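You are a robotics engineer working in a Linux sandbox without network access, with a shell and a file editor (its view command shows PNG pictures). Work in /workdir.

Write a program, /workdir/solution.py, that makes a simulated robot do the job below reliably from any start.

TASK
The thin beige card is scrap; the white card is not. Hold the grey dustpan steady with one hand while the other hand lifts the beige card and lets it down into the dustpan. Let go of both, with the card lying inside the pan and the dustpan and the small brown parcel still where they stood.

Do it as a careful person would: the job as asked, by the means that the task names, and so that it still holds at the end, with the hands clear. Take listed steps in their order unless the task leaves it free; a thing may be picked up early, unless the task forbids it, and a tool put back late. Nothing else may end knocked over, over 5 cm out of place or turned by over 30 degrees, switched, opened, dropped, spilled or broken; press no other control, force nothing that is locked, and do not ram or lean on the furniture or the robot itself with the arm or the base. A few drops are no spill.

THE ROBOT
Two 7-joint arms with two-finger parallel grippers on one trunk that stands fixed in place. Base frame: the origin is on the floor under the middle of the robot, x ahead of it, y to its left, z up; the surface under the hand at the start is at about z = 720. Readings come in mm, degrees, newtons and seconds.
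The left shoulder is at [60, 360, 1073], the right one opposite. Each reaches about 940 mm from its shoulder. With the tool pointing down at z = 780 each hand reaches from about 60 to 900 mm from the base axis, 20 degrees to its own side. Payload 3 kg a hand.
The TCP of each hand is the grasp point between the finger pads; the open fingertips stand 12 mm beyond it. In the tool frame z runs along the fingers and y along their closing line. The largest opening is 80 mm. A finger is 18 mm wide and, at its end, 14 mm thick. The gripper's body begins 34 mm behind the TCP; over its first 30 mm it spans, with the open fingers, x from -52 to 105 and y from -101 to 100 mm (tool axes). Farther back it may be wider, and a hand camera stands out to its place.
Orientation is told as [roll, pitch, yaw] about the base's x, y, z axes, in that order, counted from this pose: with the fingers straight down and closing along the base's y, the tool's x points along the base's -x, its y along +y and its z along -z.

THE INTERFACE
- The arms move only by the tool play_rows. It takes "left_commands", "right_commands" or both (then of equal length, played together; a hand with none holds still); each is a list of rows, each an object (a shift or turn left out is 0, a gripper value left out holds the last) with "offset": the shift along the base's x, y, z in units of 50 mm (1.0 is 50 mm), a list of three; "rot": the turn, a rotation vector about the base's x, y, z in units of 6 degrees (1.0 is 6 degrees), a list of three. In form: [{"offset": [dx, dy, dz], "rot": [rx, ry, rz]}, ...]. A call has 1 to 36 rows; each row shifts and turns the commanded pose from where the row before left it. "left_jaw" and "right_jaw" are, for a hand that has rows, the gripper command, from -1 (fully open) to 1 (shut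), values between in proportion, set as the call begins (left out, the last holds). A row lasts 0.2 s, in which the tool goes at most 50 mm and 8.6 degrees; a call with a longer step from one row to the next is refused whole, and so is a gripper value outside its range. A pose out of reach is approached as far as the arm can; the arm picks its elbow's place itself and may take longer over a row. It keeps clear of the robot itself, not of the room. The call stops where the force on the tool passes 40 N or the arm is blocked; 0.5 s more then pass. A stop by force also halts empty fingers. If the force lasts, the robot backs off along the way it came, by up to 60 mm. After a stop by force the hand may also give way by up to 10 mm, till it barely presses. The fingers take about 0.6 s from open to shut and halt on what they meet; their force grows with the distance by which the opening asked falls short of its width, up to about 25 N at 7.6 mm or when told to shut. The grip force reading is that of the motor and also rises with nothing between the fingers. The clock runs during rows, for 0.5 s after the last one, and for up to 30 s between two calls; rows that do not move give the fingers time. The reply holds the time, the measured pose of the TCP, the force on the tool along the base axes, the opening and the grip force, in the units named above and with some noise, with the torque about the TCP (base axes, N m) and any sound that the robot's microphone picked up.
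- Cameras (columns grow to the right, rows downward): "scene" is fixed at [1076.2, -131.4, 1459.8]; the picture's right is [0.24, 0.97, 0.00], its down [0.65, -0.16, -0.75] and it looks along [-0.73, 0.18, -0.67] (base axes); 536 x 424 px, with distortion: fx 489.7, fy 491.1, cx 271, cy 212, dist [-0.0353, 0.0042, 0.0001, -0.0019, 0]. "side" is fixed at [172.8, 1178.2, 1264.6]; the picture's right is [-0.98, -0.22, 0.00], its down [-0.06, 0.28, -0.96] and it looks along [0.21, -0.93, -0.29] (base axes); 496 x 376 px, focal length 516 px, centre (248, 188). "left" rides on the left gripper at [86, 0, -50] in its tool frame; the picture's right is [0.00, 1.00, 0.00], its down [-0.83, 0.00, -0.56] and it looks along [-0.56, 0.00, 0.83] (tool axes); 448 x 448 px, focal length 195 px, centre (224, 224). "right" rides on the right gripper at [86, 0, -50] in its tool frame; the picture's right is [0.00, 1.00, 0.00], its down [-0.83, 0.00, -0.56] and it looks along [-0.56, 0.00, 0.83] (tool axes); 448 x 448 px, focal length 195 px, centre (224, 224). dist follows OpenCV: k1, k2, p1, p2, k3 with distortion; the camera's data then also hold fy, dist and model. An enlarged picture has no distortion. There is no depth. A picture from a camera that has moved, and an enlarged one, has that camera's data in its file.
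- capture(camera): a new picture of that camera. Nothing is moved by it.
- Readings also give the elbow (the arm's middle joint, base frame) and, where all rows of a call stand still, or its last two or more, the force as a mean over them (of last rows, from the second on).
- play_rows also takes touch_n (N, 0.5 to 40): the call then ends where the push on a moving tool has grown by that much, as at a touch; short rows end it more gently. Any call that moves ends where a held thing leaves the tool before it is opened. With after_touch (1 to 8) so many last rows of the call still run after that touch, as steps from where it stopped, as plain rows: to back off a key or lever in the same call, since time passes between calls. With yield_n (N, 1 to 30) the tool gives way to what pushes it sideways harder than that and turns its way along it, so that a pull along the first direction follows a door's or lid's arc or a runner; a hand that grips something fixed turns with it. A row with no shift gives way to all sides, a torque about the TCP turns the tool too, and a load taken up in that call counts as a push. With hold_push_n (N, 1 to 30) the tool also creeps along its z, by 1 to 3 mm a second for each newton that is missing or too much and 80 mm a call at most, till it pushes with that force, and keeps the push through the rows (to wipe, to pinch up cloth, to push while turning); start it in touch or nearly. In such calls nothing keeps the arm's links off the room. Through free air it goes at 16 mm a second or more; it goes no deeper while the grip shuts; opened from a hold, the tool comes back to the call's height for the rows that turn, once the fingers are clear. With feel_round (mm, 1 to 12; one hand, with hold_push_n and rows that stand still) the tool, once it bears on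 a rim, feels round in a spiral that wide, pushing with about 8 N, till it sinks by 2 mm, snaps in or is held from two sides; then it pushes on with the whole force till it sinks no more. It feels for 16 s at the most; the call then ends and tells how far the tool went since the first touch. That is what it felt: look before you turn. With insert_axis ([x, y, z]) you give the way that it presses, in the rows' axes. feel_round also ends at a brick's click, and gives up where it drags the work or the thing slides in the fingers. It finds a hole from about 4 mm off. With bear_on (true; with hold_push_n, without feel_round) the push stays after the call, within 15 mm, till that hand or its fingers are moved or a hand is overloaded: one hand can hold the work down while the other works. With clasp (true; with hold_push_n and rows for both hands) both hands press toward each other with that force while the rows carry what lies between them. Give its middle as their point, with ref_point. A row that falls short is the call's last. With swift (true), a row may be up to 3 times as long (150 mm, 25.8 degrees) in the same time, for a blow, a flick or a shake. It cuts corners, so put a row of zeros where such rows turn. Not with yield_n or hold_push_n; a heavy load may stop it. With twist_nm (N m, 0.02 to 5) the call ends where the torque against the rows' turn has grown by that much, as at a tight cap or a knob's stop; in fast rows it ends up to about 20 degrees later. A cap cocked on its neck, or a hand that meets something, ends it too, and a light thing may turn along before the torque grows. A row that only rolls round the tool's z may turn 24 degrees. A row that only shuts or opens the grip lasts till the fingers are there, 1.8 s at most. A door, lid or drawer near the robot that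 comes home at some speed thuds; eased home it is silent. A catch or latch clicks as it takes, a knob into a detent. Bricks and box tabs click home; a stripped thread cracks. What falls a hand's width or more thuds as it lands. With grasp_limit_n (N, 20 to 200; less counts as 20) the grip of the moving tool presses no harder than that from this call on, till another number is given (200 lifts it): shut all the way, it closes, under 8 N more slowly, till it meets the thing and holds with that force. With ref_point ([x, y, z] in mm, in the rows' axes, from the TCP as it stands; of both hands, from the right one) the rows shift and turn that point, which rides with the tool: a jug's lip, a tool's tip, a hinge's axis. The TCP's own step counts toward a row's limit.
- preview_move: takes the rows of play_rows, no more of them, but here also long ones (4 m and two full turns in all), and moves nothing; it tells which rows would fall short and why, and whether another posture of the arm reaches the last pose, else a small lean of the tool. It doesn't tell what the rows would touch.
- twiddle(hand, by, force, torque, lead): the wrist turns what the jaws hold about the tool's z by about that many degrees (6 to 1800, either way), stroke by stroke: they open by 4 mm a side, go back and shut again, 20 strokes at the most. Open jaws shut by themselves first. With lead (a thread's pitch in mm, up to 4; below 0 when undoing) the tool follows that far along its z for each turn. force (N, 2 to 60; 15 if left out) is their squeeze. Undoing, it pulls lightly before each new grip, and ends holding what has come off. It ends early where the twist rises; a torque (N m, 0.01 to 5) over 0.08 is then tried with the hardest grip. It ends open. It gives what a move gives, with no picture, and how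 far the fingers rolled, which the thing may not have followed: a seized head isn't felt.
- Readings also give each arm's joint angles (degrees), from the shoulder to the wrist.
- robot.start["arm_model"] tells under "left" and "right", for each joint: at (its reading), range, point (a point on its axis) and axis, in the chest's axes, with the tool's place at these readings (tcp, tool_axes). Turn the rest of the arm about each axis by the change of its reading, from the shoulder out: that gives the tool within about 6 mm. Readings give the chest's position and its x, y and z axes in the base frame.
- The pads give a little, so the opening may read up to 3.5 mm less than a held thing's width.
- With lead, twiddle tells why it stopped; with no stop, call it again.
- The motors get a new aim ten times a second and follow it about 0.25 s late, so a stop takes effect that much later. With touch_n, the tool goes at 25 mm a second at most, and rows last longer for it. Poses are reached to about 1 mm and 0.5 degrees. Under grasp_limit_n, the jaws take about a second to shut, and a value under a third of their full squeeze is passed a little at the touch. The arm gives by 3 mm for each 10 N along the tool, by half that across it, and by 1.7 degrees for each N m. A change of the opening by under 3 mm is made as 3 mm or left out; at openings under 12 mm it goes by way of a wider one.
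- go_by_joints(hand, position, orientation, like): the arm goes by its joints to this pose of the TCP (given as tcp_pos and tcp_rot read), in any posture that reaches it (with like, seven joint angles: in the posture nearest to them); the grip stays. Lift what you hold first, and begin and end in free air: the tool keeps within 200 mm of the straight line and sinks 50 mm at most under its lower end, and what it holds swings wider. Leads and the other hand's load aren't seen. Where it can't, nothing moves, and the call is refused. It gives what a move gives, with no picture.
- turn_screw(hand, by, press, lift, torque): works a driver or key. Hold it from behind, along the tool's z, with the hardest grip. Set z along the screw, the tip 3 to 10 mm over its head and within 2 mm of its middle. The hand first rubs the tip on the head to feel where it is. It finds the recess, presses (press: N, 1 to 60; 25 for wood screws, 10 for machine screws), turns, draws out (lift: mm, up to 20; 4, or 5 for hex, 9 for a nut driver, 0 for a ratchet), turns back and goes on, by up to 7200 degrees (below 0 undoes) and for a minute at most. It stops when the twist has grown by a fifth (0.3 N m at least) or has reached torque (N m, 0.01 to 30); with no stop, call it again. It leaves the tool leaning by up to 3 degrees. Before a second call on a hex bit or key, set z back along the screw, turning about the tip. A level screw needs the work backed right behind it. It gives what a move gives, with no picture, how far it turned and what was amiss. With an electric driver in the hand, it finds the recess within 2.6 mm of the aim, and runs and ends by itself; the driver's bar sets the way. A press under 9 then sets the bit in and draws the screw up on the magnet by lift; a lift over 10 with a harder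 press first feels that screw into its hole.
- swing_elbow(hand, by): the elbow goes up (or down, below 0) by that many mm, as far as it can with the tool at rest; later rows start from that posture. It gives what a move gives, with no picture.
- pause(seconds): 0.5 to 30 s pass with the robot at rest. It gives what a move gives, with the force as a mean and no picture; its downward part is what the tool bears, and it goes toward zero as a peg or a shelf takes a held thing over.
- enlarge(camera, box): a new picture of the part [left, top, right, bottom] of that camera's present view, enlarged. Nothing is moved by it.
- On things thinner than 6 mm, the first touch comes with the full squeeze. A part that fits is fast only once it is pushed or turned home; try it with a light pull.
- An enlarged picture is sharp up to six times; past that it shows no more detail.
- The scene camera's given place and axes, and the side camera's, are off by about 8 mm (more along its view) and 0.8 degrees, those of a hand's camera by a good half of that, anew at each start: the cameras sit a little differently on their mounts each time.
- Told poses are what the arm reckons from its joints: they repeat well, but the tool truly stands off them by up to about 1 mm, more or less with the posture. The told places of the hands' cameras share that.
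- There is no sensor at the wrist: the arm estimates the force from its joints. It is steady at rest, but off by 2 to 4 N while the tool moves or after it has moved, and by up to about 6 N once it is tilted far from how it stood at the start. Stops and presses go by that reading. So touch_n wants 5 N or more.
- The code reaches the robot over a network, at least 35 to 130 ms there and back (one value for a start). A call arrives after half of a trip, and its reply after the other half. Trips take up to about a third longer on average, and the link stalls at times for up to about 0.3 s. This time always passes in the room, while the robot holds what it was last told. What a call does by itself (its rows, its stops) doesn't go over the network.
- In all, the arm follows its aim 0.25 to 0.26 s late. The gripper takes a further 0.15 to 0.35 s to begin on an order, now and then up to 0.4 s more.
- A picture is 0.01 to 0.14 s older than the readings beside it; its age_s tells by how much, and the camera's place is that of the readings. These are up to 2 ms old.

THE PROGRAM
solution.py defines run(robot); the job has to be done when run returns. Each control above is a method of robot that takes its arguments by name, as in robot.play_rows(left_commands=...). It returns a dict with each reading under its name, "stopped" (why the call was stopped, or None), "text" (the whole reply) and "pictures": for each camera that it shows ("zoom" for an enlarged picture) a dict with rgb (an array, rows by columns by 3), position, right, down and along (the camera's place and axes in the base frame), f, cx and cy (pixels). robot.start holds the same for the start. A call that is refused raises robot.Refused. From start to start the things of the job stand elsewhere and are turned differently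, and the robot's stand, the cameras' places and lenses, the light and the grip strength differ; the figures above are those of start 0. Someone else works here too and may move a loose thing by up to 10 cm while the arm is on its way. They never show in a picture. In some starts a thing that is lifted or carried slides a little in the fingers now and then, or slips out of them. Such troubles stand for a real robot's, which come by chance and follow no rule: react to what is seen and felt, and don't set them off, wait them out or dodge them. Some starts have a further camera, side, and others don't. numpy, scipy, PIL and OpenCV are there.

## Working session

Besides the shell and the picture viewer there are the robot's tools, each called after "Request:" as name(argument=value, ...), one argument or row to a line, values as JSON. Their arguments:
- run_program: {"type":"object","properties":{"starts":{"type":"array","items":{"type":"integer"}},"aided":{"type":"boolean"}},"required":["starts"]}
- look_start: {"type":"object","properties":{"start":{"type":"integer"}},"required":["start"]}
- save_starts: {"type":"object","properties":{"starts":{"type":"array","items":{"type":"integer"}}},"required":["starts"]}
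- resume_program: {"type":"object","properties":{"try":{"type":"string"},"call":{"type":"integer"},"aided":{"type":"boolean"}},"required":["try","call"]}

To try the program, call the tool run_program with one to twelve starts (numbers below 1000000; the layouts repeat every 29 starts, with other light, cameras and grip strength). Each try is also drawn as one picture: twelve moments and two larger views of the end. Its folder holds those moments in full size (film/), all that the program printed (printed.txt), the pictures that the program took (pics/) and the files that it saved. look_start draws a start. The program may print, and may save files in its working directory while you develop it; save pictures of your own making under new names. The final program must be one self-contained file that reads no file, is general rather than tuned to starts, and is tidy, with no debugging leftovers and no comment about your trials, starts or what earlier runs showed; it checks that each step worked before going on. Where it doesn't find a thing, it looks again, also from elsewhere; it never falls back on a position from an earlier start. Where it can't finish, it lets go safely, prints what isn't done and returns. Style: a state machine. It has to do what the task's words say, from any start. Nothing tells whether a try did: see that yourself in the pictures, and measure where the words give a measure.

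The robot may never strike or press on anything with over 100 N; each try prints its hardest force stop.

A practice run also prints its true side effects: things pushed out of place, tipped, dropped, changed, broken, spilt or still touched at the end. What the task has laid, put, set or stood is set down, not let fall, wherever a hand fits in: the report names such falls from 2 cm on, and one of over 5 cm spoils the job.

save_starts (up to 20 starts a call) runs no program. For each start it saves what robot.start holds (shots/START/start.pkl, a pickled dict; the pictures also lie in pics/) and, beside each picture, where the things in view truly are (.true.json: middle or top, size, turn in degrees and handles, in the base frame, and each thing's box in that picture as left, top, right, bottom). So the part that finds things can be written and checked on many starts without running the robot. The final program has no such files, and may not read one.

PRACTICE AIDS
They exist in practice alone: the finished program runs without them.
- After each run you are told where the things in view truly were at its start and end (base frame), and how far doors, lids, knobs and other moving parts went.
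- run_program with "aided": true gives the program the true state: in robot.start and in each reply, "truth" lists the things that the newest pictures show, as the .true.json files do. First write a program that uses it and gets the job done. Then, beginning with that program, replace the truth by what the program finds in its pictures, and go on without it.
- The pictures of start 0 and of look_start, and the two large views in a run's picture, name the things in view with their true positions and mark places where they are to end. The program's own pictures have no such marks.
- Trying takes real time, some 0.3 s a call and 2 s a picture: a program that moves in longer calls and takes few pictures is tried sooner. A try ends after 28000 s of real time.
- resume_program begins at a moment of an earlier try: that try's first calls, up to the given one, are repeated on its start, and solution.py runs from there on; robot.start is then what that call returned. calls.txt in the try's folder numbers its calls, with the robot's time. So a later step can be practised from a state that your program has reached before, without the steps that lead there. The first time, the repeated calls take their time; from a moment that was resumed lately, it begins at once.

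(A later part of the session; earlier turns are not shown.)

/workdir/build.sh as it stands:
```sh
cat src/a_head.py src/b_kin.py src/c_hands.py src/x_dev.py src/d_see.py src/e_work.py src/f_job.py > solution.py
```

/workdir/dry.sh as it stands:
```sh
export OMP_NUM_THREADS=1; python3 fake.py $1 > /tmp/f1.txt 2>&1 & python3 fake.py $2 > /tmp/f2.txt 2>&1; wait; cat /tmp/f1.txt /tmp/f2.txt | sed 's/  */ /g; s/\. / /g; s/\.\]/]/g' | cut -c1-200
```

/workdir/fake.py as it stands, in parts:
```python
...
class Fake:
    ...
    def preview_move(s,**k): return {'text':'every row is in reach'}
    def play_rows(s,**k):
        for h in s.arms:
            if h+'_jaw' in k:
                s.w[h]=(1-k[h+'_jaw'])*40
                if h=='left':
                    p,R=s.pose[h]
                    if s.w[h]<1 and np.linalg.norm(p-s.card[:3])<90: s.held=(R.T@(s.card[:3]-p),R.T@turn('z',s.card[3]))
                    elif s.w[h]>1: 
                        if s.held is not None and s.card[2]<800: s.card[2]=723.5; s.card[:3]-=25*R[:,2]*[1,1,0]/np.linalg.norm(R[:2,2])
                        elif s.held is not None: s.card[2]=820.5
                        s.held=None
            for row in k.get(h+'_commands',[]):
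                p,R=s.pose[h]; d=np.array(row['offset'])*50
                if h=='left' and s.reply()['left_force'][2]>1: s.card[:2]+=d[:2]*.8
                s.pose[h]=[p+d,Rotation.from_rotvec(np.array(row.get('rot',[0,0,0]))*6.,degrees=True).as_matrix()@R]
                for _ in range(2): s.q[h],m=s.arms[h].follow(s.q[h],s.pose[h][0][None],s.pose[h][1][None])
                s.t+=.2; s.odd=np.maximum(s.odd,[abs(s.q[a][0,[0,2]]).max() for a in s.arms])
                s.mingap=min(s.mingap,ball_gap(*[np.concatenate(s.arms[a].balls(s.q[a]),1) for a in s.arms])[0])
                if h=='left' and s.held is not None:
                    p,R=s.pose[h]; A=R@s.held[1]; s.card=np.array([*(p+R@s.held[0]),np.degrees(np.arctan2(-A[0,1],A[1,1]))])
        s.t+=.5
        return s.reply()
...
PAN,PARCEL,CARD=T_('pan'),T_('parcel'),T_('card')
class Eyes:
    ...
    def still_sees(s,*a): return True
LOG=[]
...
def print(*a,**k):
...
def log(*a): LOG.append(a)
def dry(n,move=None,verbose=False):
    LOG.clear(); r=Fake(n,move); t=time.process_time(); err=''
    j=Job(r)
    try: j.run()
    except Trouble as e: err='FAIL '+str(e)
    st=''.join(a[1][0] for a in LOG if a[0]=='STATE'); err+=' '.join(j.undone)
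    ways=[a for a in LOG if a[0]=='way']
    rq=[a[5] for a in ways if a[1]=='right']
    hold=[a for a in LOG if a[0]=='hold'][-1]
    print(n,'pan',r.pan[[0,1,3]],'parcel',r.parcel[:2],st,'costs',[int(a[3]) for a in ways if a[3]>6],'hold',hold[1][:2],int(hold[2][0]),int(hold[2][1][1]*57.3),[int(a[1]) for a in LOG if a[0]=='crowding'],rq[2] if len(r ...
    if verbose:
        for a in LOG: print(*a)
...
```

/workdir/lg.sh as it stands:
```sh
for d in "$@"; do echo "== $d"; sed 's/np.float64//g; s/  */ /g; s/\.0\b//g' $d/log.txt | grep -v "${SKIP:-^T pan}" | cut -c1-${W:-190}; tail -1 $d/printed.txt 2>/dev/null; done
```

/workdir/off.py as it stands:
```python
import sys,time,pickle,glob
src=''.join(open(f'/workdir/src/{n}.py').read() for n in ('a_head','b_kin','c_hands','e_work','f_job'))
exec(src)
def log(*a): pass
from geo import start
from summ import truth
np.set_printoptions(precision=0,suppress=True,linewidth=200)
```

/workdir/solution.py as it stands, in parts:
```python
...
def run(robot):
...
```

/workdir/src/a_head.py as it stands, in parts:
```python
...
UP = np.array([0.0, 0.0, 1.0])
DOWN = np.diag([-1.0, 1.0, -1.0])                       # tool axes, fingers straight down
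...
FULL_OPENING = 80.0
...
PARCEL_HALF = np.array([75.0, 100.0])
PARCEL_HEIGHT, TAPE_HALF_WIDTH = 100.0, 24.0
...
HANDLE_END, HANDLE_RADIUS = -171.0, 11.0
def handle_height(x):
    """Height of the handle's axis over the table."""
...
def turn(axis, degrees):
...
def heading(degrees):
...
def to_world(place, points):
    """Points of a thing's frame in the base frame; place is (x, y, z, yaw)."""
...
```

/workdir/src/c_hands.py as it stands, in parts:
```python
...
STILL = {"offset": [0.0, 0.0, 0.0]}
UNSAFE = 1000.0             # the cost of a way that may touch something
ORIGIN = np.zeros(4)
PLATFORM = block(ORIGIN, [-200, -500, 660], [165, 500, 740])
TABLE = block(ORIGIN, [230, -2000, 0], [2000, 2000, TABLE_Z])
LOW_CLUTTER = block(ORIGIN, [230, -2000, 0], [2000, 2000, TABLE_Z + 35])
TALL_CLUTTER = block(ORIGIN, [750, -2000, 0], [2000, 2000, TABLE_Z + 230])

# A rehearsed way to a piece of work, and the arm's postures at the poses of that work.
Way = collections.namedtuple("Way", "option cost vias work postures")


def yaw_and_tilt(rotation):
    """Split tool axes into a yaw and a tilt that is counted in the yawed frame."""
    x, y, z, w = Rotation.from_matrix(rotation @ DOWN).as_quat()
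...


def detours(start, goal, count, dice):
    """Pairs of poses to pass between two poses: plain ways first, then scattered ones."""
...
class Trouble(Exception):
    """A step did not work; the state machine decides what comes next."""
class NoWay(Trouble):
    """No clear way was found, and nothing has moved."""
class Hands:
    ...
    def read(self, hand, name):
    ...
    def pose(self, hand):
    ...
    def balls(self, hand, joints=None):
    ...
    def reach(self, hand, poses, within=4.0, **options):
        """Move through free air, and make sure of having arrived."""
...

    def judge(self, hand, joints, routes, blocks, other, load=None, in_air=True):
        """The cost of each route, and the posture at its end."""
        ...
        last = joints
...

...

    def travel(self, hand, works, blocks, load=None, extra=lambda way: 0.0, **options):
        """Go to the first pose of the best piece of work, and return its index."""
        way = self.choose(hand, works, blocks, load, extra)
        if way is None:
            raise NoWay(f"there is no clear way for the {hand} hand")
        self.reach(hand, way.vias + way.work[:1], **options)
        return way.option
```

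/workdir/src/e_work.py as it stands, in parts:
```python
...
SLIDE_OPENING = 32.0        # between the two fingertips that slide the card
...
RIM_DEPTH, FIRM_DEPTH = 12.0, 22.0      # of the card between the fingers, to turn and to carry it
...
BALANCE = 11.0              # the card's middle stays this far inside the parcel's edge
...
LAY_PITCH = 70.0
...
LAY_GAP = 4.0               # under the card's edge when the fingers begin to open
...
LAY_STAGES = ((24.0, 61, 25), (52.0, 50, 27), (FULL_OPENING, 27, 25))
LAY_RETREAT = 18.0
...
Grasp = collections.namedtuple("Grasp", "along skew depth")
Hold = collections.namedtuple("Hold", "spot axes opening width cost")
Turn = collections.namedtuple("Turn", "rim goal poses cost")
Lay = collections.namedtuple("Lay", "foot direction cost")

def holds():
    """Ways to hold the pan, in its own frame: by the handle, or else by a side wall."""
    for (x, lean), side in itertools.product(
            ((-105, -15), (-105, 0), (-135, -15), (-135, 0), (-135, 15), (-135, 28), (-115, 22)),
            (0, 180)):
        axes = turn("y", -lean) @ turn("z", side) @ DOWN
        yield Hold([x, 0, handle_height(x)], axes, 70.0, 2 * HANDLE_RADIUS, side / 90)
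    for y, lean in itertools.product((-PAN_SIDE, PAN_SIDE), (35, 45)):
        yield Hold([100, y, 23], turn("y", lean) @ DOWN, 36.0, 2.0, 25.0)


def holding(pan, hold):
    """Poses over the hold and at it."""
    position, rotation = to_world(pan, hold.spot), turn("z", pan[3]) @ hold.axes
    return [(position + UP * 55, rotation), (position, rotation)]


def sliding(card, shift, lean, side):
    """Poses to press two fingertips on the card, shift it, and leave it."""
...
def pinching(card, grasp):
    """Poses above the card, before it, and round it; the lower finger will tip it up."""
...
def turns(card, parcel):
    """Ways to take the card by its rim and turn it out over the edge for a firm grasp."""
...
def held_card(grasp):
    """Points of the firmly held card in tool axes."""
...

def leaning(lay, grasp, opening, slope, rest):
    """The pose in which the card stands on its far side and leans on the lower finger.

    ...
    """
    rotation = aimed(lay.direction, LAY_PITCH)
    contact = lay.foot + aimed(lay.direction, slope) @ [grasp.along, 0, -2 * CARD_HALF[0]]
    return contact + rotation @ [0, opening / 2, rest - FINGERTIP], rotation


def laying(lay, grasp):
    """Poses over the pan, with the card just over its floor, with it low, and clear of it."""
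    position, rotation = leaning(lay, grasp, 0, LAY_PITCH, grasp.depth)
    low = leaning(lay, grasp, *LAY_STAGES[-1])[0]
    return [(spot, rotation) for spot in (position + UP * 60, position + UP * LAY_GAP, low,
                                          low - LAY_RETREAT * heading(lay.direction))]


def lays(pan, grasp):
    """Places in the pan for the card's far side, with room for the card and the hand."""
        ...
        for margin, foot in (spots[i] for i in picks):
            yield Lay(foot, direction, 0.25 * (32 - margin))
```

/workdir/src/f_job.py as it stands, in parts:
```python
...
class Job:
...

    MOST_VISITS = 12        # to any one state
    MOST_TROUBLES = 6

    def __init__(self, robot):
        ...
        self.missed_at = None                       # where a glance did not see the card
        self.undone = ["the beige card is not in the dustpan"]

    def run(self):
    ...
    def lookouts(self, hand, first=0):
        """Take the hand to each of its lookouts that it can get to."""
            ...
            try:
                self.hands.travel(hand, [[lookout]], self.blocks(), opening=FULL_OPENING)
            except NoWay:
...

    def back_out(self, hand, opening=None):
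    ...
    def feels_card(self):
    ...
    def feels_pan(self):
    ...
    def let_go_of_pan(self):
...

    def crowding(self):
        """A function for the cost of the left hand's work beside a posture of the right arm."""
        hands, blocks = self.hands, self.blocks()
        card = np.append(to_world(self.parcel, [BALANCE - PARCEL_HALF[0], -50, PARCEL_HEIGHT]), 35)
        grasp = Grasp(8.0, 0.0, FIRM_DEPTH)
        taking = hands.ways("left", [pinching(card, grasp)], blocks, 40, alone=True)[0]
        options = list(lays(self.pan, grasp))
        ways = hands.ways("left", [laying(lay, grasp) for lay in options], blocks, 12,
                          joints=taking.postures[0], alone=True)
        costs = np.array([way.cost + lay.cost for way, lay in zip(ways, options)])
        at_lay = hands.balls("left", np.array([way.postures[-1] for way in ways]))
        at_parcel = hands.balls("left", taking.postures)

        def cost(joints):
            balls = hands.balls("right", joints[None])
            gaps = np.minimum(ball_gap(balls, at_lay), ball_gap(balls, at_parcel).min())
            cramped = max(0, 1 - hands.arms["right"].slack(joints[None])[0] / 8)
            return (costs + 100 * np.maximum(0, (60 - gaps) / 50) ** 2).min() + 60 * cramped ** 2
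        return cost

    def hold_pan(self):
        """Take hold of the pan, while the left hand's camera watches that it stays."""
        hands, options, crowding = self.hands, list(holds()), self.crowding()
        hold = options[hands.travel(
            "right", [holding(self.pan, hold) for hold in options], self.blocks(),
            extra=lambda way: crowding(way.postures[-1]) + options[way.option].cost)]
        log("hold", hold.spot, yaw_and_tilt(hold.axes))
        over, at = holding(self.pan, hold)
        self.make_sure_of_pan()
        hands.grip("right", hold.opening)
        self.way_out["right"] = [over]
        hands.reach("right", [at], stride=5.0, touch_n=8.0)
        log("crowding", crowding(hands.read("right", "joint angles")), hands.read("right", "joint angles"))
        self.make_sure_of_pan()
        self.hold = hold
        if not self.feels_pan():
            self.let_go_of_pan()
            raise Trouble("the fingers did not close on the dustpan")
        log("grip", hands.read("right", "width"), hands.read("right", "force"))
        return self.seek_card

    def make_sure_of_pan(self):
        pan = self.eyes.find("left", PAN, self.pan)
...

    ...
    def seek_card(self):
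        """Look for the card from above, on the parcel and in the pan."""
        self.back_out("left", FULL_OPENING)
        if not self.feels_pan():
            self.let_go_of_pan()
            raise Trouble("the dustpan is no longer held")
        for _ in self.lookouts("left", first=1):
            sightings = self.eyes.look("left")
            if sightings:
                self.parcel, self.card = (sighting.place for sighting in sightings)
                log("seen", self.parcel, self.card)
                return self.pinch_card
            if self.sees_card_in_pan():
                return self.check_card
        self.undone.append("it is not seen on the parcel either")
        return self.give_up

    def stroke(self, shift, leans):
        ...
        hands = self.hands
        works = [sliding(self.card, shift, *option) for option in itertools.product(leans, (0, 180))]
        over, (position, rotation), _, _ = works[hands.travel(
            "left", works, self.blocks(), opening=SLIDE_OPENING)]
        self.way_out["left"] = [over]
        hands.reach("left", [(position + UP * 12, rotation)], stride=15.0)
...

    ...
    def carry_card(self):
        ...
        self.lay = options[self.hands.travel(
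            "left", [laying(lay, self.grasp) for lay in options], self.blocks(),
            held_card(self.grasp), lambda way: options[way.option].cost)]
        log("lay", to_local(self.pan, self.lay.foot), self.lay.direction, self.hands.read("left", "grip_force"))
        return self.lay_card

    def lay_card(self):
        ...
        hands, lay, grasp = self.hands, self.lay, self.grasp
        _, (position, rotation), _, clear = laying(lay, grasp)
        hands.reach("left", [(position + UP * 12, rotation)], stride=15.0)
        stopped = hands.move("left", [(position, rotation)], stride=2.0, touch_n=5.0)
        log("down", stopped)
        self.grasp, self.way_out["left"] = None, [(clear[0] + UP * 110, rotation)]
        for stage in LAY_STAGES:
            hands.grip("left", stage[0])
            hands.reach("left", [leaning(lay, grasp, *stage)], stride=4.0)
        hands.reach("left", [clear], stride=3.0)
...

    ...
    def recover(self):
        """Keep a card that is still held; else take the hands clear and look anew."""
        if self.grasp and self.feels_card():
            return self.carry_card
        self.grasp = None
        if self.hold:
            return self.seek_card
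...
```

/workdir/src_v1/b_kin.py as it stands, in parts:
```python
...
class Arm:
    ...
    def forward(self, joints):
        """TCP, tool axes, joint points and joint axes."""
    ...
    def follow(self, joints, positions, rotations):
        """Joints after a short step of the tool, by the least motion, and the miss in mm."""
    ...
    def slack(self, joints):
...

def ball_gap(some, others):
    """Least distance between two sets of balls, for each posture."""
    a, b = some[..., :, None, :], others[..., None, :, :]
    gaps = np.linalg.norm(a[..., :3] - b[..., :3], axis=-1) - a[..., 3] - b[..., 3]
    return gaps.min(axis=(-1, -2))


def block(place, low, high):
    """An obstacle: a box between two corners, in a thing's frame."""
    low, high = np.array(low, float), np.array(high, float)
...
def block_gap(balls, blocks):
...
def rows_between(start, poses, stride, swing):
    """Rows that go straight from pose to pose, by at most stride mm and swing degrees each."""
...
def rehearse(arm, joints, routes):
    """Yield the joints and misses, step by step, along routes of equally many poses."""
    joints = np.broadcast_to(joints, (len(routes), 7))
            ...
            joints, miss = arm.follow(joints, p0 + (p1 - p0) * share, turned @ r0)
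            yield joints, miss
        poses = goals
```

```bash
cd /workdir && rm -rf src_v2 && cp -r src src_v2 && python3 - <<'E'
import re
def sub(path, old, new):
    s=open(path).read(); assert s.count(old)==1,(path,old,s.count(old)); open(path,'w').write(s.replace(old,new))
sub('src/b_kin.py','''    """Yield the joints and misses, step by step, along routes of equally many poses."""''',
'''    """Yield the joints step by step along routes of equally many poses, and which ones fail."""''')
sub('src/b_kin.py','''            yield joints, miss
        poses = goals
''','''            yield joints, miss > 12
        poses = goals


def rehearse_by_joints(arm, start, goals):
    """The same for moves by the joints, in which the tool may not stray or sink far."""
    first, last = arm.forward(start[None])[0], arm.forward(goals)[0]
    for share in np.linspace(0, 1, 16)[1:]:
        joints = start + (goals - start) * share
        tcp = arm.forward(joints)[0]
        strayed = np.linalg.norm(tcp - first - (last - first) * share, axis=1)
        yield joints, (strayed > 180) | (tcp[:, 2] < np.minimum(first, last)[:, 2] - 40)
''')
s=open('src/c_hands.py').read()
s=s[:s.index("    def judge(")]+'''    def judge(self, hand, joints, steps, blocks, other, load=None, in_air=True):
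        """The cost of rehearsed steps, and the postures after them."""
        arm, cost, last = self.arms[hand], 0.0, joints
        blocks = [PLATFORM, TALL_CLUTTER, LOW_CLUTTER if in_air else TABLE, *blocks]
        for joints, failed in steps:
            trunk, forearm, fingers = arm.balls(joints)
            moving = np.concatenate([forearm, fingers], 1)
            if load is not None:
                tcp, tool = arm.forward(joints)[:2]
                centres = tcp[:, None] + load @ tool.transpose(0, 2, 1)
                moving = np.concatenate([moving, np.insert(centres, 3, 5.0, axis=2)], 1)
                cost += 0.002 * np.maximum(0, 380 - centres[..., 0].mean(1))
            gaps = [(block_gap(moving if in_air else forearm, blocks), 2.0, 30.0, 1),
                    (ball_gap(trunk, moving[:, 7:]), 5.0, 35.0, 1),
                    (arm.slack(joints), 0.0, 12.0, 1),
                    (100 - np.abs(joints[:, [0, 2]]).max(axis=1), -np.inf, 40.0, 1)]
            if other is not None:
                gaps.append((ball_gap(moving, other), 8.0, ELBOW_ROOM, 5))
            for gap, least, wanted, weight in gaps:
                cost += weight * np.maximum(0, 1 - gap / wanted) ** 2 + UNSAFE * (gap < least)
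            cost += 0.004 * np.linalg.norm(joints - last, axis=1) + UNSAFE * failed
            last = joints
        return cost, last

    def complete(self, hand, options, vias, works, cost, joints, blocks, other):
        """Rehearse the work at the end of each way, too, and return the ways that are clear."""
        arm, postures = self.arms[hand], [joints]
        for k in range(1, len(works[0])):
            steps = rehearse(arm, joints, [works[i][k:k + 1] for i in options])
            more, joints = self.judge(hand, joints, steps, blocks, other, in_air=False)
            cost = cost + more + 16 * np.maximum(0, 1 - arm.slack(joints) / 10) ** 2
            postures.append(joints)
        postures = np.stack(postures, 1)
        return [Way(options[n], cost[n], vias[n], works[options[n]], postures[n])
                for n in np.argsort(cost) if cost[n] < UNSAFE]

    def ways_by_rows(self, hand, works, blocks, other, tries, load=None, joints=None):
        """The cheapest of so many ways to each piece of work, which is a list of poses."""
        arm = self.arms[hand]
        joints = self.read(hand, "joint angles") if joints is None else joints
        start = [part[0] for part in arm.forward(joints[None])[:2]]
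        options = np.repeat(np.arange(len(works)), tries)
        vias = [pair for work in works for pair in detours(start, work[0], tries, self.dice)]
        steps = rehearse(arm, joints, [pair + works[i][:1] for i, pair in zip(options, vias)])
        cost, joints = self.judge(hand, joints, steps, blocks, other, load)
        ways = self.complete(hand, options, vias, works, cost, joints, blocks, other)
        return list({way.option: way for way in reversed(ways)}.values())

    def ways_by_joints(self, hand, works, blocks, other, tries, load=None):
        """Ways to each piece of work that end in postures of all kinds."""
        arm, now = self.arms[hand], self.read(hand, "joint angles")
        options = np.repeat(np.arange(len(works)), tries)
        joints = self.dice.uniform(np.maximum(USUAL_POSTURE - POSTURE_SPREAD, arm.low),
                                   np.minimum(USUAL_POSTURE + POSTURE_SPREAD, arm.high),
                                   (len(options), 7))
        goals = [np.array(part) for part in zip(*(works[i][0] for i in options))]
        for _ in range(10):
            joints, miss = arm.follow(joints, *goals)
        cost, _ = self.judge(hand, now, rehearse_by_joints(arm, now, joints), blocks, other, load)
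        return self.complete(hand, options, [None] * len(options), works,
                             cost + UNSAFE * (miss > 1), joints, blocks, other)

    def in_reach(self, hand, poses, stride=120.0):
        """Whether the robot's own preview finds every pose in reach."""
        rows = rows_between(self.pose(hand), poses, stride, 30.0)[:36]
        try:
            text = self.robot.preview_move(**{f"{hand}_commands": rows})["text"]
            if "fall short" in text: log("  PREVIEW", len(rows), text)
            return "fall short" not in text
        except self.robot.Refused:
            return False

    def go_by_joints(self, hand, pose, joints):
        """Go to a pose in a given posture; False if the robot refuses."""
        angles = Rotation.from_matrix(pose[1] @ DOWN).as_euler("xyz", degrees=True)
        try:
            reply = self.robot.go_by_joints(hand=hand, position=pose[0].tolist(),
                                            orientation=angles.tolist(), like=joints.tolist())
        except self.robot.Refused as refusal:
            log("  REFUSED", refusal)
            return False
        self.readings.update(reply)
        log("  by joints", joints, self.read(hand, "joint angles") - joints)
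        if reply["stopped"]:
            raise Trouble(f"the {hand} hand did not arrive ({reply['stopped']})")
        return True

    def travel(self, hand, works, blocks, load=None, extra=lambda way: 0.0, by_joints=False,
               **options):
        """Go to the first pose of the best piece of work, and return its index."""
        other = self.balls("left" if hand == "right" else "right")
        searches = [(self.ways_by_rows, 1), (self.ways_by_rows, 4), (self.ways_by_joints, 3)]
        for search, effort in searches[::-1 if by_joints else 1] if works else ():
            tries = effort * int(np.clip(480 // len(works), 10, 60))
            ways = search(hand, works, blocks, other, tries, load)
            for way in sorted(ways, key=lambda way: way.cost + extra(way))[:25]:
                log("way", hand, way.option, round(way.cost, 1), round(extra(way), 1), way.postures[-1], "gap", ball_gap(self.balls(hand, way.postures), other).min().round())
                if (self.in_reach(hand, way.vias + way.work) if way.vias
                        else self.go_by_joints(hand, way.work[0], way.postures[0])):
                    self.reach(hand, (way.vias or []) + way.work[:1], **options)
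                    return way.option
        raise NoWay(f"there is no clear way for the {hand} hand")
'''
s=s.replace('''ORIGIN = np.zeros(4)
''','''ELBOW_ROOM = 65.0           # wanted between the two arms
USUAL_POSTURE = np.array([0.0, 10.0, 0.0, 140.0, 0.0, 40.0, -45.0])
POSTURE_SPREAD = np.array([40.0, 30.0, 40.0, 30.0, 160.0, 60.0, 160.0])
ORIGIN = np.zeros(4)
''').replace('''# A rehearsed way to a piece of work, and the arm's postures at the poses of that work.
''','''# A rehearsed way to a piece of work, and the arm's postures at the poses of that work.
# A way without poses to pass is gone by the joints.
''')
open('src/c_hands.py','w').write(s)

sub('src/e_work.py','''    for (x, lean), side in itertools.product(
            ((-105, -15), (-105, 0), (-135, -15), (-135, 0), (-135, 15), (-135, 28), (-115, 22)),
            (0, 180)):
        axes = turn("y", -lean) @ turn("z", side) @ DOWN
        yield Hold([x, 0, handle_height(x)], axes, 70.0, 2 * HANDLE_RADIUS, side / 90)
''','''    for x, lean, side in itertools.product((-105, -125, -145), (-15, 0, 15, 28), (0, 180)):
        axes = turn("y", -lean) @ turn("z", side) @ DOWN
        yield Hold([x, 0, handle_height(x)], axes, 70.0, 2 * HANDLE_RADIUS, 0.0)
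''')
sub('src/e_work.py','''    """Poses over the hold and at it."""
    position, rotation = to_world(pan, hold.spot), turn("z", pan[3]) @ hold.axes
    return [(position + UP * 55, rotation), (position, rotation)]
''','''    """Poses high above the hold, over it, and at it."""
    position, rotation = to_world(pan, hold.spot), turn("z", pan[3]) @ hold.axes
    return [(position + shift, rotation) for shift in (UP * 150 + 60 * heading(0), UP * 55, 0)]
''')
s=open('src/f_job.py').read()
a=s.index("    def crowding(self):"); b=s.index("    def make_sure_of_pan")
s=s[:a]+'''    def crowding(self):
        """A function for the cost of the left hand's work beside a posture of the right arm."""
        hands, blocks = self.hands, self.blocks()
        card = np.append(to_world(self.parcel, [BALANCE - PARCEL_HALF[0], -50, PARCEL_HEIGHT]), 35)
        grasp = Grasp(8.0, 0.0, FIRM_DEPTH)
        options = list(lays(self.pan, grasp))
        ways = [way for taking in hands.ways_by_rows("left", [pinching(card, grasp)], blocks, None, 60)
                for way in hands.ways_by_rows("left", [laying(lay, grasp) for lay in options],
                                              blocks, None, 12, joints=taking.postures[0])]
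        if not ways:
            return lambda joints: 0.0
        costs = np.array([way.cost + options[way.option].cost for way in ways])
        at_lay = hands.balls("left", np.concatenate([way.postures[1::2] for way in ways]))

        def cost(joints):
            gaps = ball_gap(hands.balls("right", joints[None]), at_lay).reshape(-1, 2).min(axis=1)
            return (costs + 150 * np.maximum(0, 1 - gaps / ELBOW_ROOM) ** 2).min()
        return cost

    def hold_pan(self):
        """Take hold of the pan, while the left hand's camera watches that it stays."""
        hands, options, crowding = self.hands, list(holds()), self.crowding()
        hold = options[hands.travel(
            "right", [holding(self.pan, hold) for hold in options], self.blocks(), by_joints=True,
            extra=lambda way: crowding(way.postures[-1]) + options[way.option].cost)]
        log("hold", hold.spot, yaw_and_tilt(hold.axes))
        high, over, at = holding(self.pan, hold)
        self.make_sure_of_pan()
        self.way_out["right"] = [high]
        hands.reach("right", [over], stride=12.0, opening=hold.opening)
        self.make_sure_of_pan()
        self.way_out["right"] = [over, high]
        hands.reach("right", [at], stride=5.0, touch_n=8.0)
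        log("crowding", crowding(hands.read("right", "joint angles")), hands.read("right", "joint angles"))
        self.make_sure_of_pan()
        self.hold = hold
        if not self.feels_pan():
            self.let_go_of_pan()
            raise Trouble("the fingers did not close on the dustpan")
        log("grip", hands.read("right", "width"), hands.read("right", "force"))
        return self.seek_card

'''+s[b:]
open('src/f_job.py','w').write(s)
sub('src/f_job.py','''        works = [sliding(self.card, shift, *option) for option in itertools.product(leans, (0, 180))]
        over, (position, rotation), _, _ = works[hands.travel(
            "left", works, self.blocks(), opening=SLIDE_OPENING)]
''','''        options = list(itertools.product(leans, (0, 180)))
        works = [sliding(self.card, shift, *option) for option in options]
        over, (position, rotation), _, _ = works[hands.travel(
            "left", works, self.blocks(), extra=lambda way: abs(options[way.option][0]),
            opening=SLIDE_OPENING)]
''')
sub('src/f_job.py','''            held_card(self.grasp), lambda way: options[way.option].cost)]
''','''            held_card(self.grasp),
            lambda way: options[way.option].cost + 30 * self.tried[options[way.option].direction])]
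        self.tried[self.lay.direction] += 1
''')
sub('src/f_job.py','''        _, (position, rotation), _, clear = laying(lay, grasp)
        hands.reach("left", [(position + UP * 12, rotation)], stride=15.0)
''','''        over, (position, rotation), low, clear = laying(lay, grasp)
        if not hands.in_reach("left", [(position, rotation), low, clear], stride=5.0):
            return self.carry_card
        self.way_out["left"] = [over]
        hands.reach("left", [(position + UP * 12, rotation)], stride=8.0)
''')
sub('src/f_job.py','''        if self.grasp and self.feels_card():
            return self.carry_card
''','''        if self.grasp and self.feels_card():
            self.back_out("left")
            return self.carry_card
''')
sub('src/f_job.py','''        self.undone = ["the beige card is not in the dustpan"]
''','''        self.tried = collections.Counter()          # directions in which to lay the card
        self.undone = ["the beige card is not in the dustpan"]
''')
sub('src/f_job.py','MOST_VISITS = 12 ','MOST_VISITS = 20 ')
s=open('fake.py').read()
s=s.replace("    def play_rows(s,**k):","""    def go_by_joints(s,hand,position,orientation,like):
        s.q[hand]=np.array(like)[None]; s.pose[hand]=[np.array(position),turn('xyz',orientation)@DOWN]; s.t+=4
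        if hand=='left' and s.held is not None: return s.play_rows(left_commands=[STILL])
        return s.reply()
    def play_rows(s,**k):""")
s=s.replace("'gap %.0f cpu","'J%d'%sum(a[0]=='  by joints' for a in LOG),[int(a[7]) for a in ways if a[7]<80],'gap %.0f cpu")
open('fake.py','w').write(s)
E
time sh dry.sh "7 15 28 0 10" "8 11 21 1 2"
```

```text
7 pan [ 441 -291 -4] parcel [450 200] shsptspclcl costs [7, 29, 9, 8] hold [-105, 0] 0 -28 [13] [ -31 15 39 164 -150 28 -202] [118, 47] J2 [49] gap 10 cpu 18 
Not done: the parcel is not seen where it stood; the pan is not seen where it stood
15 pan [ 436 -229 -10] parcel [450 250] shsptspclcl costs [18, 12, 26, 42, 11] hold [-105, 0] 0 -15 [8] [ 18 25 29 167 54 -30 1] [121, 44] J1 [32, 50] gap -64 cpu 27 the parcel is not seen where it st
28 pan [ 451 -257 -2] parcel [450 250] shsptspclcl costs [17] hold [-125, 0] 0 -28 [2] [ -35 17 48 165 -143 31 -206] [75, 67] J2 [60] gap 26 cpu 18 
0 pan [ 449 -194 2] parcel [450 300] shsptspclcl costs [] hold [-145, 0] -180 28 [3] [ -27 18 52 165 -135 33 -27] [69, 59] J2 [28, 55] gap 16 cpu 18 
10 pan [ 467 -266 -85] parcel [450 300] shsptspclcl costs [41] hold [100, -120.5] 0 45 [38] [-14 24 -5 152 64 48 4] [68, 15] J1 [25] gap -2 cpu 15 
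8 pan [ 458 -187 7] parcel [450 300] shsptspclcl costs [42] hold [-145, 0] -180 28 [3] [ -13 14 38 163 -143 27 -22] [130, 128] J1 [37, 71] gap 21 cpu 19 
11 pan [ 460 -252 5] parcel [450 200] shsptspclcl costs [7] hold [-125, 0] 0 -28 [3] [ -21 14 34 163 -155 25 -200] [76, 38] J2 [64] gap 13 cpu 18 
21 pan [ 410 -252 -94] parcel [450 250] shsptspclcl costs [22] hold [100, 120.5] 0 45 [35] [ -1 34 -11 129 72 54 20] [53, 16] J1 [36] gap 20 cpu 16 
1 pan [ 431 -284 79] parcel [450 250] shsptspclcl costs [6] hold [-145, 0] 0 -15 [1] [ 7 16 -13 155 67 20 -151] [57, 21] J1 [38] gap 38 cpu 17 
2 pan [ 458 -358 100] parcel [500 200] shsptspclcl costs [9] hold [-145, 0] 0 -15 [1] [ -19 23 -0 139 29 28 -146] [50, 19] J1 [34] gap 34 cpu 17 
real	1m37.725s
user	2m58.179s
sys	0m5.734s
```

```bash
cd /workdir && python3 - <<'E'
def sub(path, old, new):
    s=open(path).read(); assert s.count(old)==1,(path,old,s.count(old)); open(path,'w').write(s.replace(old,new))
sub('src/e_work.py','''    """Poses over the pan, with the card just over its floor, with it low, and clear of it."""
    position, rotation = leaning(lay, grasp, 0, LAY_PITCH, grasp.depth)
    low = leaning(lay, grasp, *LAY_STAGES[-1])[0]
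    return [(spot, rotation) for spot in (position + UP * 60, position + UP * LAY_GAP, low,
                                          low - LAY_RETREAT * heading(lay.direction))]
''','''    """Poses over the pan, just over its floor, with the card low, clear of it, and above it."""
    position, rotation = leaning(lay, grasp, 0, LAY_PITCH, grasp.depth)
    low = leaning(lay, grasp, *LAY_STAGES[-1])[0]
    clear = low - LAY_RETREAT * heading(lay.direction)
    return [(spot, rotation) for spot in (position + UP * 60, position + UP * LAY_GAP, low,
                                          clear, clear + UP * 110)]
''')
sub('src/f_job.py','''        over, (position, rotation), low, clear = laying(lay, grasp)
''','''        over, (position, rotation), low, clear, above = laying(lay, grasp)
''')
sub('src/f_job.py','''None, [(clear[0] + UP * 110, rotation)]''','''None, [above]''')
sub('src/f_job.py','''        self.back_out("left", FULL_OPENING)
        self.let_go_of_pan()
        for hand, thing, place in (("left", PARCEL, self.parcel), ("right", PAN, self.pan)):
            if place is not None and not any(self.eyes.still_sees(hand, thing, place)
                                             for _ in self.lookouts(hand, first=1)):
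                self.undone.append(f"the {thing.name} is not seen where it stood")
        return None
''','''        try:
            self.back_out("left", FULL_OPENING)
            self.look_back("left", PARCEL, self.parcel)
        finally:
            self.let_go_of_pan()
        self.look_back("right", PAN, self.pan)
        return None

    def look_back(self, hand, thing, place):
        if place is not None and not any(self.eyes.still_sees(hand, thing, place)
                                         for _ in self.lookouts(hand, first=1)):
            self.undone.append(f"the {thing.name} is not seen where it stood")
''')
s=open('fake.py').read()
s=s.replace("[int(a[7]) for a in ways if a[7]<80]","[a[1][0]+str(int(a[7])) for a in ways if a[7]<80],[(a[1][:2],int(a[2])) for a in LOG if a[0]=='lay']")
open('fake.py','w').write(s)
E
time sh dry.sh "7 15 28 0 10" "8 11 21 1 2"
```

```text
7 pan [ 441 -291 -4] parcel [450 200] shsptspclcl costs [7, 29, 9] hold [-105, 0] 0 -28 [13] [ -31 15 39 164 -150 28 -202] [118, 47] J2 ['l49'] [(array([10., -0]), 206)] gap 48 cpu 19 
15 pan [ 436 -229 -10] parcel [450 250] shsptspclcl costs [18, 12, 26, 42, 11] hold [-105, 0] 0 -15 [8] [ 18 25 29 167 54 -30 1] [121, 44] J2 ['l32', 'l50'] [(array([ 10., -40]), 200)] gap 9 cpu 19 
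28 pan [ 451 -257 -2] parcel [450 250] shsptspclcl costs [17] hold [-125, 0] 0 -28 [2] [ -35 17 48 165 -143 31 -206] [75, 67] J2 ['l60'] [(array([10., 10]), 193)] gap 56 cpu 19 
0 pan [ 449 -194 2] parcel [450 300] shsptspclcl costs [] hold [-145, 0] -180 28 [3] [ -27 18 52 165 -135 33 -27] [65, 59] J2 ['l28', 'l55'] [(array([ 40., -70]), 272)] gap 20 cpu 19 
10 pan [ 467 -266 -85] parcel [450 300] shsptspclcl costs [60] hold [100, -120.5] 0 45 [38] [-14 24 -5 152 64 48 4] [69, 15] J1 ['l25'] [(array([40., 80]), 5)] gap 25 cpu 17 
8 pan [ 458 -187 7] parcel [450 300] shsptspclcl costs [] hold [-145, 0] -180 28 [3] [ -13 14 38 163 -143 27 -22] [67, 128] J1 ['l37', 'l71'] [(array([ 40., -60]), 277)] gap 28 cpu 20 
11 pan [ 460 -252 5] parcel [450 200] shsptspclcl costs [7] hold [-125, 0] 0 -28 [3] [ -21 14 34 163 -155 25 -200] [64, 38] J2 ['l64'] [(array([ 40., -80]), 275)] gap 62 cpu 19 
21 pan [ 410 -252 -94] parcel [450 250] shsptspclcl costs [30] hold [100, 120.5] 0 45 [36] [ -1 34 -11 129 72 54 20] [56, 16] J1 ['l20'] [(array([10., 10]), 56)] gap 20 cpu 17 
1 pan [ 431 -284 79] parcel [450 250] shsptspclcl costs [8] hold [-145, 0] 0 -15 [1] [ 7 16 -13 155 67 20 -151] [57, 21] J1 ['l38'] [(array([20., 20]), 259)] gap 38 cpu 18 
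2 pan [ 458 -358 100] parcel [500 200] shsptspclcl costs [12] hold [-145, 0] 0 -15 [1] [ -19 23 -0 139 29 28 -146] [50, 19] J1 ['l34'] [(array([ 20., -10]), 280)] gap 34 cpu 18 
real	1m32.818s
user	2m58.087s
sys	0m5.767s
```

```bash
cd /workdir && python3 - <<'E'
s=open('src/f_job.py').read()
a=s.index("    def crowding(self):"); b=s.index("    def hold_pan")
s=s[:a]+'''    def crowding(self):
        """A function for the cost of the left hand's work beside a posture of the right arm."""
        hands, blocks = self.hands, self.blocks()
        card = np.append(to_world(self.parcel, [BALANCE - PARCEL_HALF[0], -60, PARCEL_HEIGHT]), 25)
        grasp = Grasp(8.0, 0.0, FIRM_DEPTH)
        options, works, costs = list(lays(self.pan, grasp)), [], []
        for taking in hands.ways_by_rows("left", [pinching(card, grasp)], blocks, None, 60):
            for way in hands.ways_by_rows("left", [laying(lay, grasp) for lay in options],
                                          blocks, None, 16, joints=taking.postures[0]):
                works.append(hands.balls("left", np.vstack([taking.postures[::2], way.postures])))
                costs.append(way.cost + options[way.option].cost)

        def cost(joints):
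            gaps = ball_gap(hands.balls("right", joints[None]), np.array(works))
            return (costs + 30 * (np.maximum(0, 1 - gaps / ELBOW_ROOM) ** 2).sum(axis=1)).min()
        return cost if works else lambda joints: 0.0

'''+s[b:]
open('src/f_job.py','w').write(s)
s=open('src/b_kin.py').read()
old=s[s.index("def ball_gap"):s.index("def block(")]
new='''def ball_gap(some, others):
    """Least distance between two sets of balls, for each posture."""
    a, b = some[..., :3], others[..., :3].swapaxes(-1, -2)
    squares = (a ** 2).sum(-1, keepdims=True) - 2 * a @ b + (b ** 2).sum(-2, keepdims=True)
    gaps = np.sqrt(np.abs(squares)) - some[..., :, None, 3] - others[..., None, :, 3]
    return gaps.min(axis=(-1, -2))


'''
open('src/b_kin.py','w').write(s.replace(old,new))
E
time sh dry.sh "7 15 28 0 10" "8 11 21 1 2"
```

```text
7 pan [ 441 -291 -4] parcel [450 200] shsptspclcl costs [8, 13, 58, 56, 33] hold [-105, 0] 0 -28 [9] [ -29 15 37 164 -150 27 -201] [136, 47] J2 ['l58', 'l48'] [(array([10., 10]), 206)] gap 45 cpu 13 
15 pan [ 436 -229 -10] parcel [450 250] shsptspclcl costs [16, 9, 31] hold [-105, 0] 0 -15 [7] [ 18 25 29 167 54 -30 1] [70, 47] J2 ['l32', 'l50'] [(array([ 10., -40]), 200)] gap 9 cpu 12 
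28 pan [ 451 -257 -2] parcel [450 250] shsptspclcl costs [11] hold [-125, 0] 0 -28 [5] [ -29 15 44 165 -144 29 -203] [74, 52] J2 ['l60'] [(array([10., 10]), 193)] gap 56 cpu 13 
0 pan [ 449 -194 2] parcel [450 300] shsptspclcl costs [] hold [-145, 0] -180 28 [3] [ -19 16 46 165 -136 31 -24] [67, 59] J2 ['l28', 'l57'] [(array([ 40., -70]), 272)] gap 20 cpu 13 
10 pan [ 467 -266 -85] parcel [450 300] shsptspclcl costs [67] hold [100, -120.5] 0 45 [19] [ -9 24 -9 152 66 50 3] [64, 15] J1 ['l25'] [(array([40., 80]), 5)] gap 25 cpu 11 
8 pan [ 458 -187 7] parcel [450 300] shsptspclcl costs [85] hold [-145, 0] -180 28 [3] [ -17 15 41 163 -143 28 -24] [68, 128] J1 ['l45', 'l71'] [(array([ 40., -60]), 277)] gap 40 cpu 13 
11 pan [ 460 -252 5] parcel [450 200] shsptspclcl costs [6] hold [-125, 0] 0 -28 [3] [ -16 13 30 163 -156 25 -198] [65, 38] J2 ['l66'] [(array([ 40., -80]), 275)] gap 64 cpu 13 
21 pan [ 410 -252 -94] parcel [450 250] shsptspclcl costs [25] hold [100, 120.5] 0 45 [15] [-55 43 40 134 35 29 41] [68, 58] J1 ['l36'] [(array([10., 10]), 56)] gap 36 cpu 12 
1 pan [ 431 -284 79] parcel [450 250] shsptspclcl costs [] hold [-145, 0] 0 -28 [1] [ -1 16 -14 153 70 34 -160] [68, 18] J1 [] [(array([20., 20]), 259)] gap 82 cpu 12 
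2 pan [ 458 -358 100] parcel [500 200] shsptspclcl costs [] hold [-145, 0] 0 -28 [1] [ -20 26 -4 133 37 44 -156] [63, 20] J1 [] [(array([ 20., -10]), 280)] gap 83 cpu 13 
real	1m3.617s
user	2m3.232s
sys	0m2.129s
```

```bash
cd /workdir && cat > /tmp/d.py <<'E'
exec(open('/workdir/fake.py').read().split("if __name__")[0])
for n in (0,15):
    LOG.clear(); r=Fake(n); j=Job(r); j.run()
    for a in LOG:
        if a[0] in('way','STATE'): builtins.print(*a)
E
python3 /tmp/d.py | sed 's/  */ /g; s/\. / /g; s/\.\]/]/g' | cut -c1-100
```

```text
STATE survey 0
way left 0 0.2 0.0 [ 9 -27 7 142 7 79 12] gap 330.0
way left 0 0.4 0.0 [ 23 -24 -6 145 -3 59 -71] gap 337.0
way right 0 0.1 0.0 [ 6 -27 3 142 3 80 7] gap 350.0
way right 0 0.4 0.0 [ 18 -28 -18 148 -10 60 -83] gap 418.0
STATE hold_pan 16.09999999999998
way right 23 5.9 3.9 [ -19 16 46 165 -136 31 -24] gap 330.0
STATE seek_card 27.69999999999996
way left 0 0.0 0.0 [ 23 -24 -6 145 -3 59 -71] gap 388.0
STATE pinch_card 30.499999999999954
STATE turn_card 30.499999999999954
way left 16 4.5 5.2 [ 12 19 40 165 -101 87 87] gap 28.0
STATE seek_card 40.80000000000004
way left 0 0.6 0.0 [ 15 -24 2 145 1 59 -74] gap 382.0
STATE pinch_card 50.200000000000145
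way left 0 4.0 0.0 [ 10 19 42 164 -101 87 87] gap 200.0
STATE carry_card 59.700000000000244
way left 8 2.5 2.2 [ 6 58 54 94 -50 38 -102] gap 57.0
STATE lay_card 65.20000000000032
STATE check_card 81.00000000000047
STATE let_go 81.00000000000047
way left 0 0.8 0.0 [-32 -34 45 144 26 64 -94] gap 343.0
way right 0 0.7 0.0 [ -7 -27 5 148 3 59 -94] gap 347.0
STATE survey 0
way left 0 0.1 0.0 [ 17 -27 -1 142 4 79 15] gap 355.0
way left 0 0.4 0.0 [ 31 -24 -14 145 -6 59 -68] gap 360.0
way right 0 0.1 0.0 [ 4 -27 5 142 4 80 6] gap 355.0
way right 0 0.4 0.0 [ 16 -28 -16 148 -9 60 -84] gap 422.0
STATE hold_pan 14.899999999999986
way right 4 16.5 8.0 [ 18 25 29 167 54 -30 1] gap 264.0
STATE seek_card 26.699999999999964
way left 0 0.0 0.0 [ 31 -24 -14 145 -6 59 -68] gap 305.0
STATE pinch_card 29.499999999999957
STATE turn_card 29.499999999999957
way left 0 9.9 2.7 [ 12 20 44 164 -107 88 85] gap 32.0
STATE seek_card 40.00000000000003
way left 0 0.7 0.0 [ 17 -24 1 145 0 59 -73] gap 297.0
STATE pinch_card 48.60000000000012
way left 0 1.6 0.0 [ 1 26 53 164 -110 94 83] gap 106.0
STATE carry_card 58.10000000000022
way left 8 31.0 4.4 [ 19 75 65 60 -44 76 -182] gap 50.0
STATE lay_card 65.00000000000031
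STATE check_card 80.80000000000047
STATE let_go 80.80000000000047
way left 0 3.1 0.0 [-16 -28 31 144 16 61 -86] gap 275.0
way right 0 0.7 0.0 [ -43 -34 38 147 23 63 -110] gap 309.0
```

```bash
cd /workdir && cat > /tmp/d.py <<'E'
exec(open('/workdir/fake.py').read().split("if __name__")[0])
print=builtins.print
for n in (0,15):
    r=Fake(n); j=Job(r); st=j.survey
    while st!=j.turn_card: st=st()
    H=j.hands; O=list(turns(j.card,j.parcel)); other=H.balls('right')
    W=H.ways_by_rows('left',[o.poses for o in O],j.blocks(),other,10)
    for w in sorted(W,key=lambda w:w.cost+O[w.option].cost)[:4]:
        l=H.balls('left',w.postures); g=ball_gap(l,other); k=g.argmin()
        G=np.linalg.norm(l[k][:,None,:3]-other[0][None,:,:3],axis=-1)-l[k][:,None,3]-other[0][None,:,3]; a,b=np.unravel_index(G.argmin(),G.shape)
        print(n,w.option,round(w.cost,1),O[w.option].rim,O[w.option].goal,g,a,b,l[k][a],other[0][b],w.postures[k])
E
python3 /tmp/d.py | sed 's/np.float64//g; s/  */ /g; s/\. / /g; s/\.\]/]/g' | cut -c1-250
```

```text
0 16 4.5 Grasp(along=-30, skew=(42.0), depth=(6.5)) [386 234 820 28] [227 172 182 50 28 204 208] 28 24 [281 -47 912 50] [ 244 -151 882 36] [ 15 35 43 134 -62 104 85]
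0 22 4.2 Grasp(along=-30, skew=(42.0), depth=(6.5)) [386 234 820 38] [227 172 182 57 41 153 165] 28 17 [331 -61 912 50] [ 271 -130 830 32] [ 21 35 34 127 -54 103 84]
0 20 4.8 Grasp(along=-44, skew=(42.0), depth=(6.5)) [386 234 820 38] [214 158 169 54 40 153 165] 28 17 [340 -72 912 50] [ 271 -130 830 32] [ 21 37 34 124 -54 105 83]
0 12 6.1 Grasp(along=-44, skew=(42.0), depth=(6.5)) [386 234 820 28] [214 158 169 42 20 204 208] 28 24 [287 -60 912 50] [ 244 -151 882 36] [ 14 38 45 131 -63 107 85]
15 0 9.9 Grasp(along=-44, skew=(15.0), depth=(8.5)) [386 184 820 18] [132 174 173 38 32 157 156] 28 15 [152 -7 911 50] [ 205 -121 944 48] [ 19 29 48 147 -86 97 80]
15 5 9.9 Grasp(along=-30, skew=(24.0), depth=(8.0)) [386 184 820 18] [118 148 152 20 8 157 156] 28 15 [172 -25 912 50] [ 205 -121 944 48] [ 21 30 45 144 -78 98 81]
15 4 17.7 Grasp(along=-30, skew=(15.0), depth=(8.5)) [386 184 820 18] [146 187 187 51 46 157 156] 28 15 [147 6 910 50] [ 205 -121 944 48] [ 5 38 60 150 -91 107 82]
```

```bash
cd /workdir && python3 - <<'E'
def sub(path, old, new):
    s=open(path).read(); assert s.count(old)==1,(path,old,s.count(old)); open(path,'w').write(s.replace(old,new))
s=open('src/f_job.py').read()
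a=s.index("    def crowding(self):"); b=s.index("    def hold_pan")
s=s[:a]+'''    def crowding(self):
        """A function for the cost of the left hand's work beside a posture of the right arm."""
        hands, stages, joints = self.hands, [], None
        middle = to_world(self.parcel, [2 * BALANCE - PARCEL_HALF[0], 0, PARCEL_HEIGHT])
        for options in (list(turns(np.append(middle, self.parcel[3]), self.parcel)),
                        list(lays(self.pan, Grasp(8.0, 0.0, FIRM_DEPTH)))):
            ways = hands.ways_by_rows("left", [option.poses for option in options],
                                      self.blocks(), None, 16, joints=joints) if options else []
            if ways:
                joints = ways[-1].postures[0]
                stages.append(([way.cost + options[way.option].cost for way in ways],
                               np.array([hands.balls("left", way.postures) for way in ways])))

        def cost(posture):
            balls = hands.balls("right", posture[None])
            return sum((costs + 30 * lack(ball_gap(balls, left), ELBOW_ROOM).sum(axis=1)).min()
                       for costs, left in stages)
        return cost

'''+s[b:]
open('src/f_job.py','w').write(s)
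sub('src/f_job.py','[laying(lay, self.grasp) for lay in options]','[lay.poses for lay in options]')
sub('src/f_job.py','= laying(lay, grasp)','= lay.poses')
sub('src/f_job.py','leaning(lay, grasp, *stage)','leaning(lay.foot, lay.direction, grasp, *stage)')
sub('src/f_job.py','''                self.hands.travel(hand, [[lookout]], self.blocks(), opening=FULL_OPENING)''','''                self.hands.travel(hand, [[lookout]], self.blocks(), opening=FULL_OPENING)''')
sub('src/f_job.py',''', self.blocks(), by_joints=True,
''',''', self.blocks(),
''')
s=open('src/e_work.py').read()
s=s.replace('"foot direction cost"','"foot direction poses cost"').replace("def leaning(lay, grasp,","def leaning(foot, direction, grasp,").replace("def laying(lay, grasp)","def laying(foot, direction, grasp)").replace("leaning(lay, grasp,","leaning(foot, direction, grasp,").replace("lay.direction","direction").replace("lay.foot","foot").replace("Lay(foot, direction, 0.25","Lay(foot, direction, laying(foot, direction, grasp), 0.25")
open('src/e_work.py','w').write(s)
sub('src/c_hands.py','''    def travel(self, hand, works, blocks, load=None, extra=lambda way: 0.0, by_joints=False,
               **options):
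        """Go to the first pose of the best piece of work, and return its index."""
        other = self.balls("left" if hand == "right" else "right")
        searches = [(self.ways_by_rows, 1), (self.ways_by_rows, 4), (self.ways_by_joints, 3)]
        for search, effort in searches[::-1 if by_joints else 1] if works else ():
''','''    def travel(self, hand, works, blocks, load=None, extra=lambda way: 0.0, **options):
        """Go to the first pose of the best piece of work, and return its index.

        The left hand works near the things and goes by rows where it can. For the right hand
        the posture matters most, as it has to leave room, so it goes by the joints.
        """
        other = self.balls("left" if hand == "right" else "right")
        searches = [(self.ways_by_rows, 1), (self.ways_by_rows, 4), (self.ways_by_joints, 4)]
        for search, effort in searches[::1 if hand == "left" else -1] if works else ():
''')
sub('src/c_hands.py','weight * np.maximum(0, 1 - gap / wanted) ** 2','weight * lack(gap, wanted)')
sub('src/c_hands.py','16 * np.maximum(0, 1 - arm.slack(joints) / 10) ** 2','16 * lack(arm.slack(joints), 10.0)')
sub('src/c_hands.py','''def yaw_and_tilt(''','''def lack(gap, wanted):
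    """The cost of a gap that is smaller than wanted."""
    return np.maximum(0, 1 - gap / wanted) ** 2


def yaw_and_tilt(''')
sub('src/c_hands.py','''        return list({way.option: way for way in reversed(ways)}.values())
''','''        return [way for n, way in enumerate(ways)
                if all(way.option != better.option for better in ways[:n])]
''')
sub('src/f_job.py','joints = ways[-1].postures[0]','joints = ways[0].postures[0]')
E
time sh dry.sh "7 15 28 0 10" "8 11 21 1 2"
```

```text
7 pan [ 441 -291 -4] parcel [450 200] shsptspclcl costs [8, 24, 27, 10] hold [-105, 0] 0 -28 [44] [ -32 15 40 165 -150 28 -202] [116, 48] J4 ['l25', 'l52'] [(array([10., -0]), 206)] gap 20 cpu 14 
15 pan [ 436 -229 -10] parcel [450 250] shsptspclcl costs [7, 16] hold [100, -120.5] 0 45 [16] [-45 58 45 106 -30 81 29] [62, 52] J4 ['l43'] [(array([50., 80]), 65)] gap 43 cpu 15 
28 pan [ 451 -257 -2] parcel [450 250] shsptspclcl costs [15] hold [-145, 0] 0 -28 [7] [ -26 13 44 168 -144 29 -199] [76, 48] J4 ['l68'] [(array([ 40., -80]), 268)] gap 66 cpu 15 
0 pan [ 449 -194 2] parcel [450 300] shsptspclcl costs [6] hold [-145, 0] -180 28 [15] [ -23 17 49 165 -135 32 -25] [59, 59] J4 ['l28', 'l48'] [(array([ 40., -70]), 272)] gap 20 cpu 16 
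10 pan [ 467 -266 -85] parcel [450 300] shsptspclcl costs [60, 12] hold [100, -120.5] 0 45 [24] [ -8 24 -10 152 66 50 3] [126, 17] J4 ['l25'] [(array([40., 80]), 5)] gap 25 cpu 14 
8 pan [ 458 -187 7] parcel [450 300] shsptspclcl costs [] hold [-145, 0] -180 28 [13] [ -13 15 39 163 -143 27 -23] [60, 52] J4 ['l37', 'l69'] [(array([ 40., -60]), 277)] gap 28 cpu 15 
11 pan [ 460 -252 5] parcel [450 200] shsptspclcl costs [6] hold [-125, 0] 0 -28 [6] [ -20 14 33 163 -156 25 -199] [70, 38] J4 ['l67'] [(array([ 40., -80]), 275)] gap 65 cpu 14 
21 pan [ 410 -252 -94] parcel [450 250] shsptspclcl costs [28] hold [100, 120.5] 0 45 [20] [-45 39 32 132 46 34 33] [53, 47] J4 ['l36'] [(array([10., 10]), 56)] gap 36 cpu 15 
1 pan [ 431 -284 79] parcel [450 250] shsptspclcl costs [] hold [-145, 0] 0 -28 [5] [ 3 17 -17 153 71 35 -161] [59, 21] J4 [] [(array([20., 20]), 259)] gap 82 cpu 16 
2 pan [ 458 -358 100] parcel [500 200] shsptspclcl costs [] hold [-145, 0] 0 -28 [4] [ -22 26 -2 133 36 44 -155] [58, 21] J4 [] [(array([ 20., -10]), 280)] gap 83 cpu 15 
real	1m15.942s
user	2m26.587s
sys	0m2.927s
```

```bash
cd /workdir && sh build.sh && cat > res.sh <<'E'
for d in "$@"; do echo "== $d $(grep -c STATE $d/log.txt) states $(grep STATE $d/log.txt | awk '{printf substr($2,1,2)" "}') t=$(grep STATE $d/log.txt | tail -1 | cut -d' ' -f3)"; sed 's/np.float64//g; s/  */ /g; s/\.0\b//g; s/\. / /g; s/\.\]/]/g' $d/log.txt | grep "${SHOW:-TROUBLE\|PREVIEW\|REFUSED\|RESULT\|^hold\|gap [0-5]\?[0-9]$}" | cut -c1-${W:-130}; done
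E
```

```text
(no output)
```

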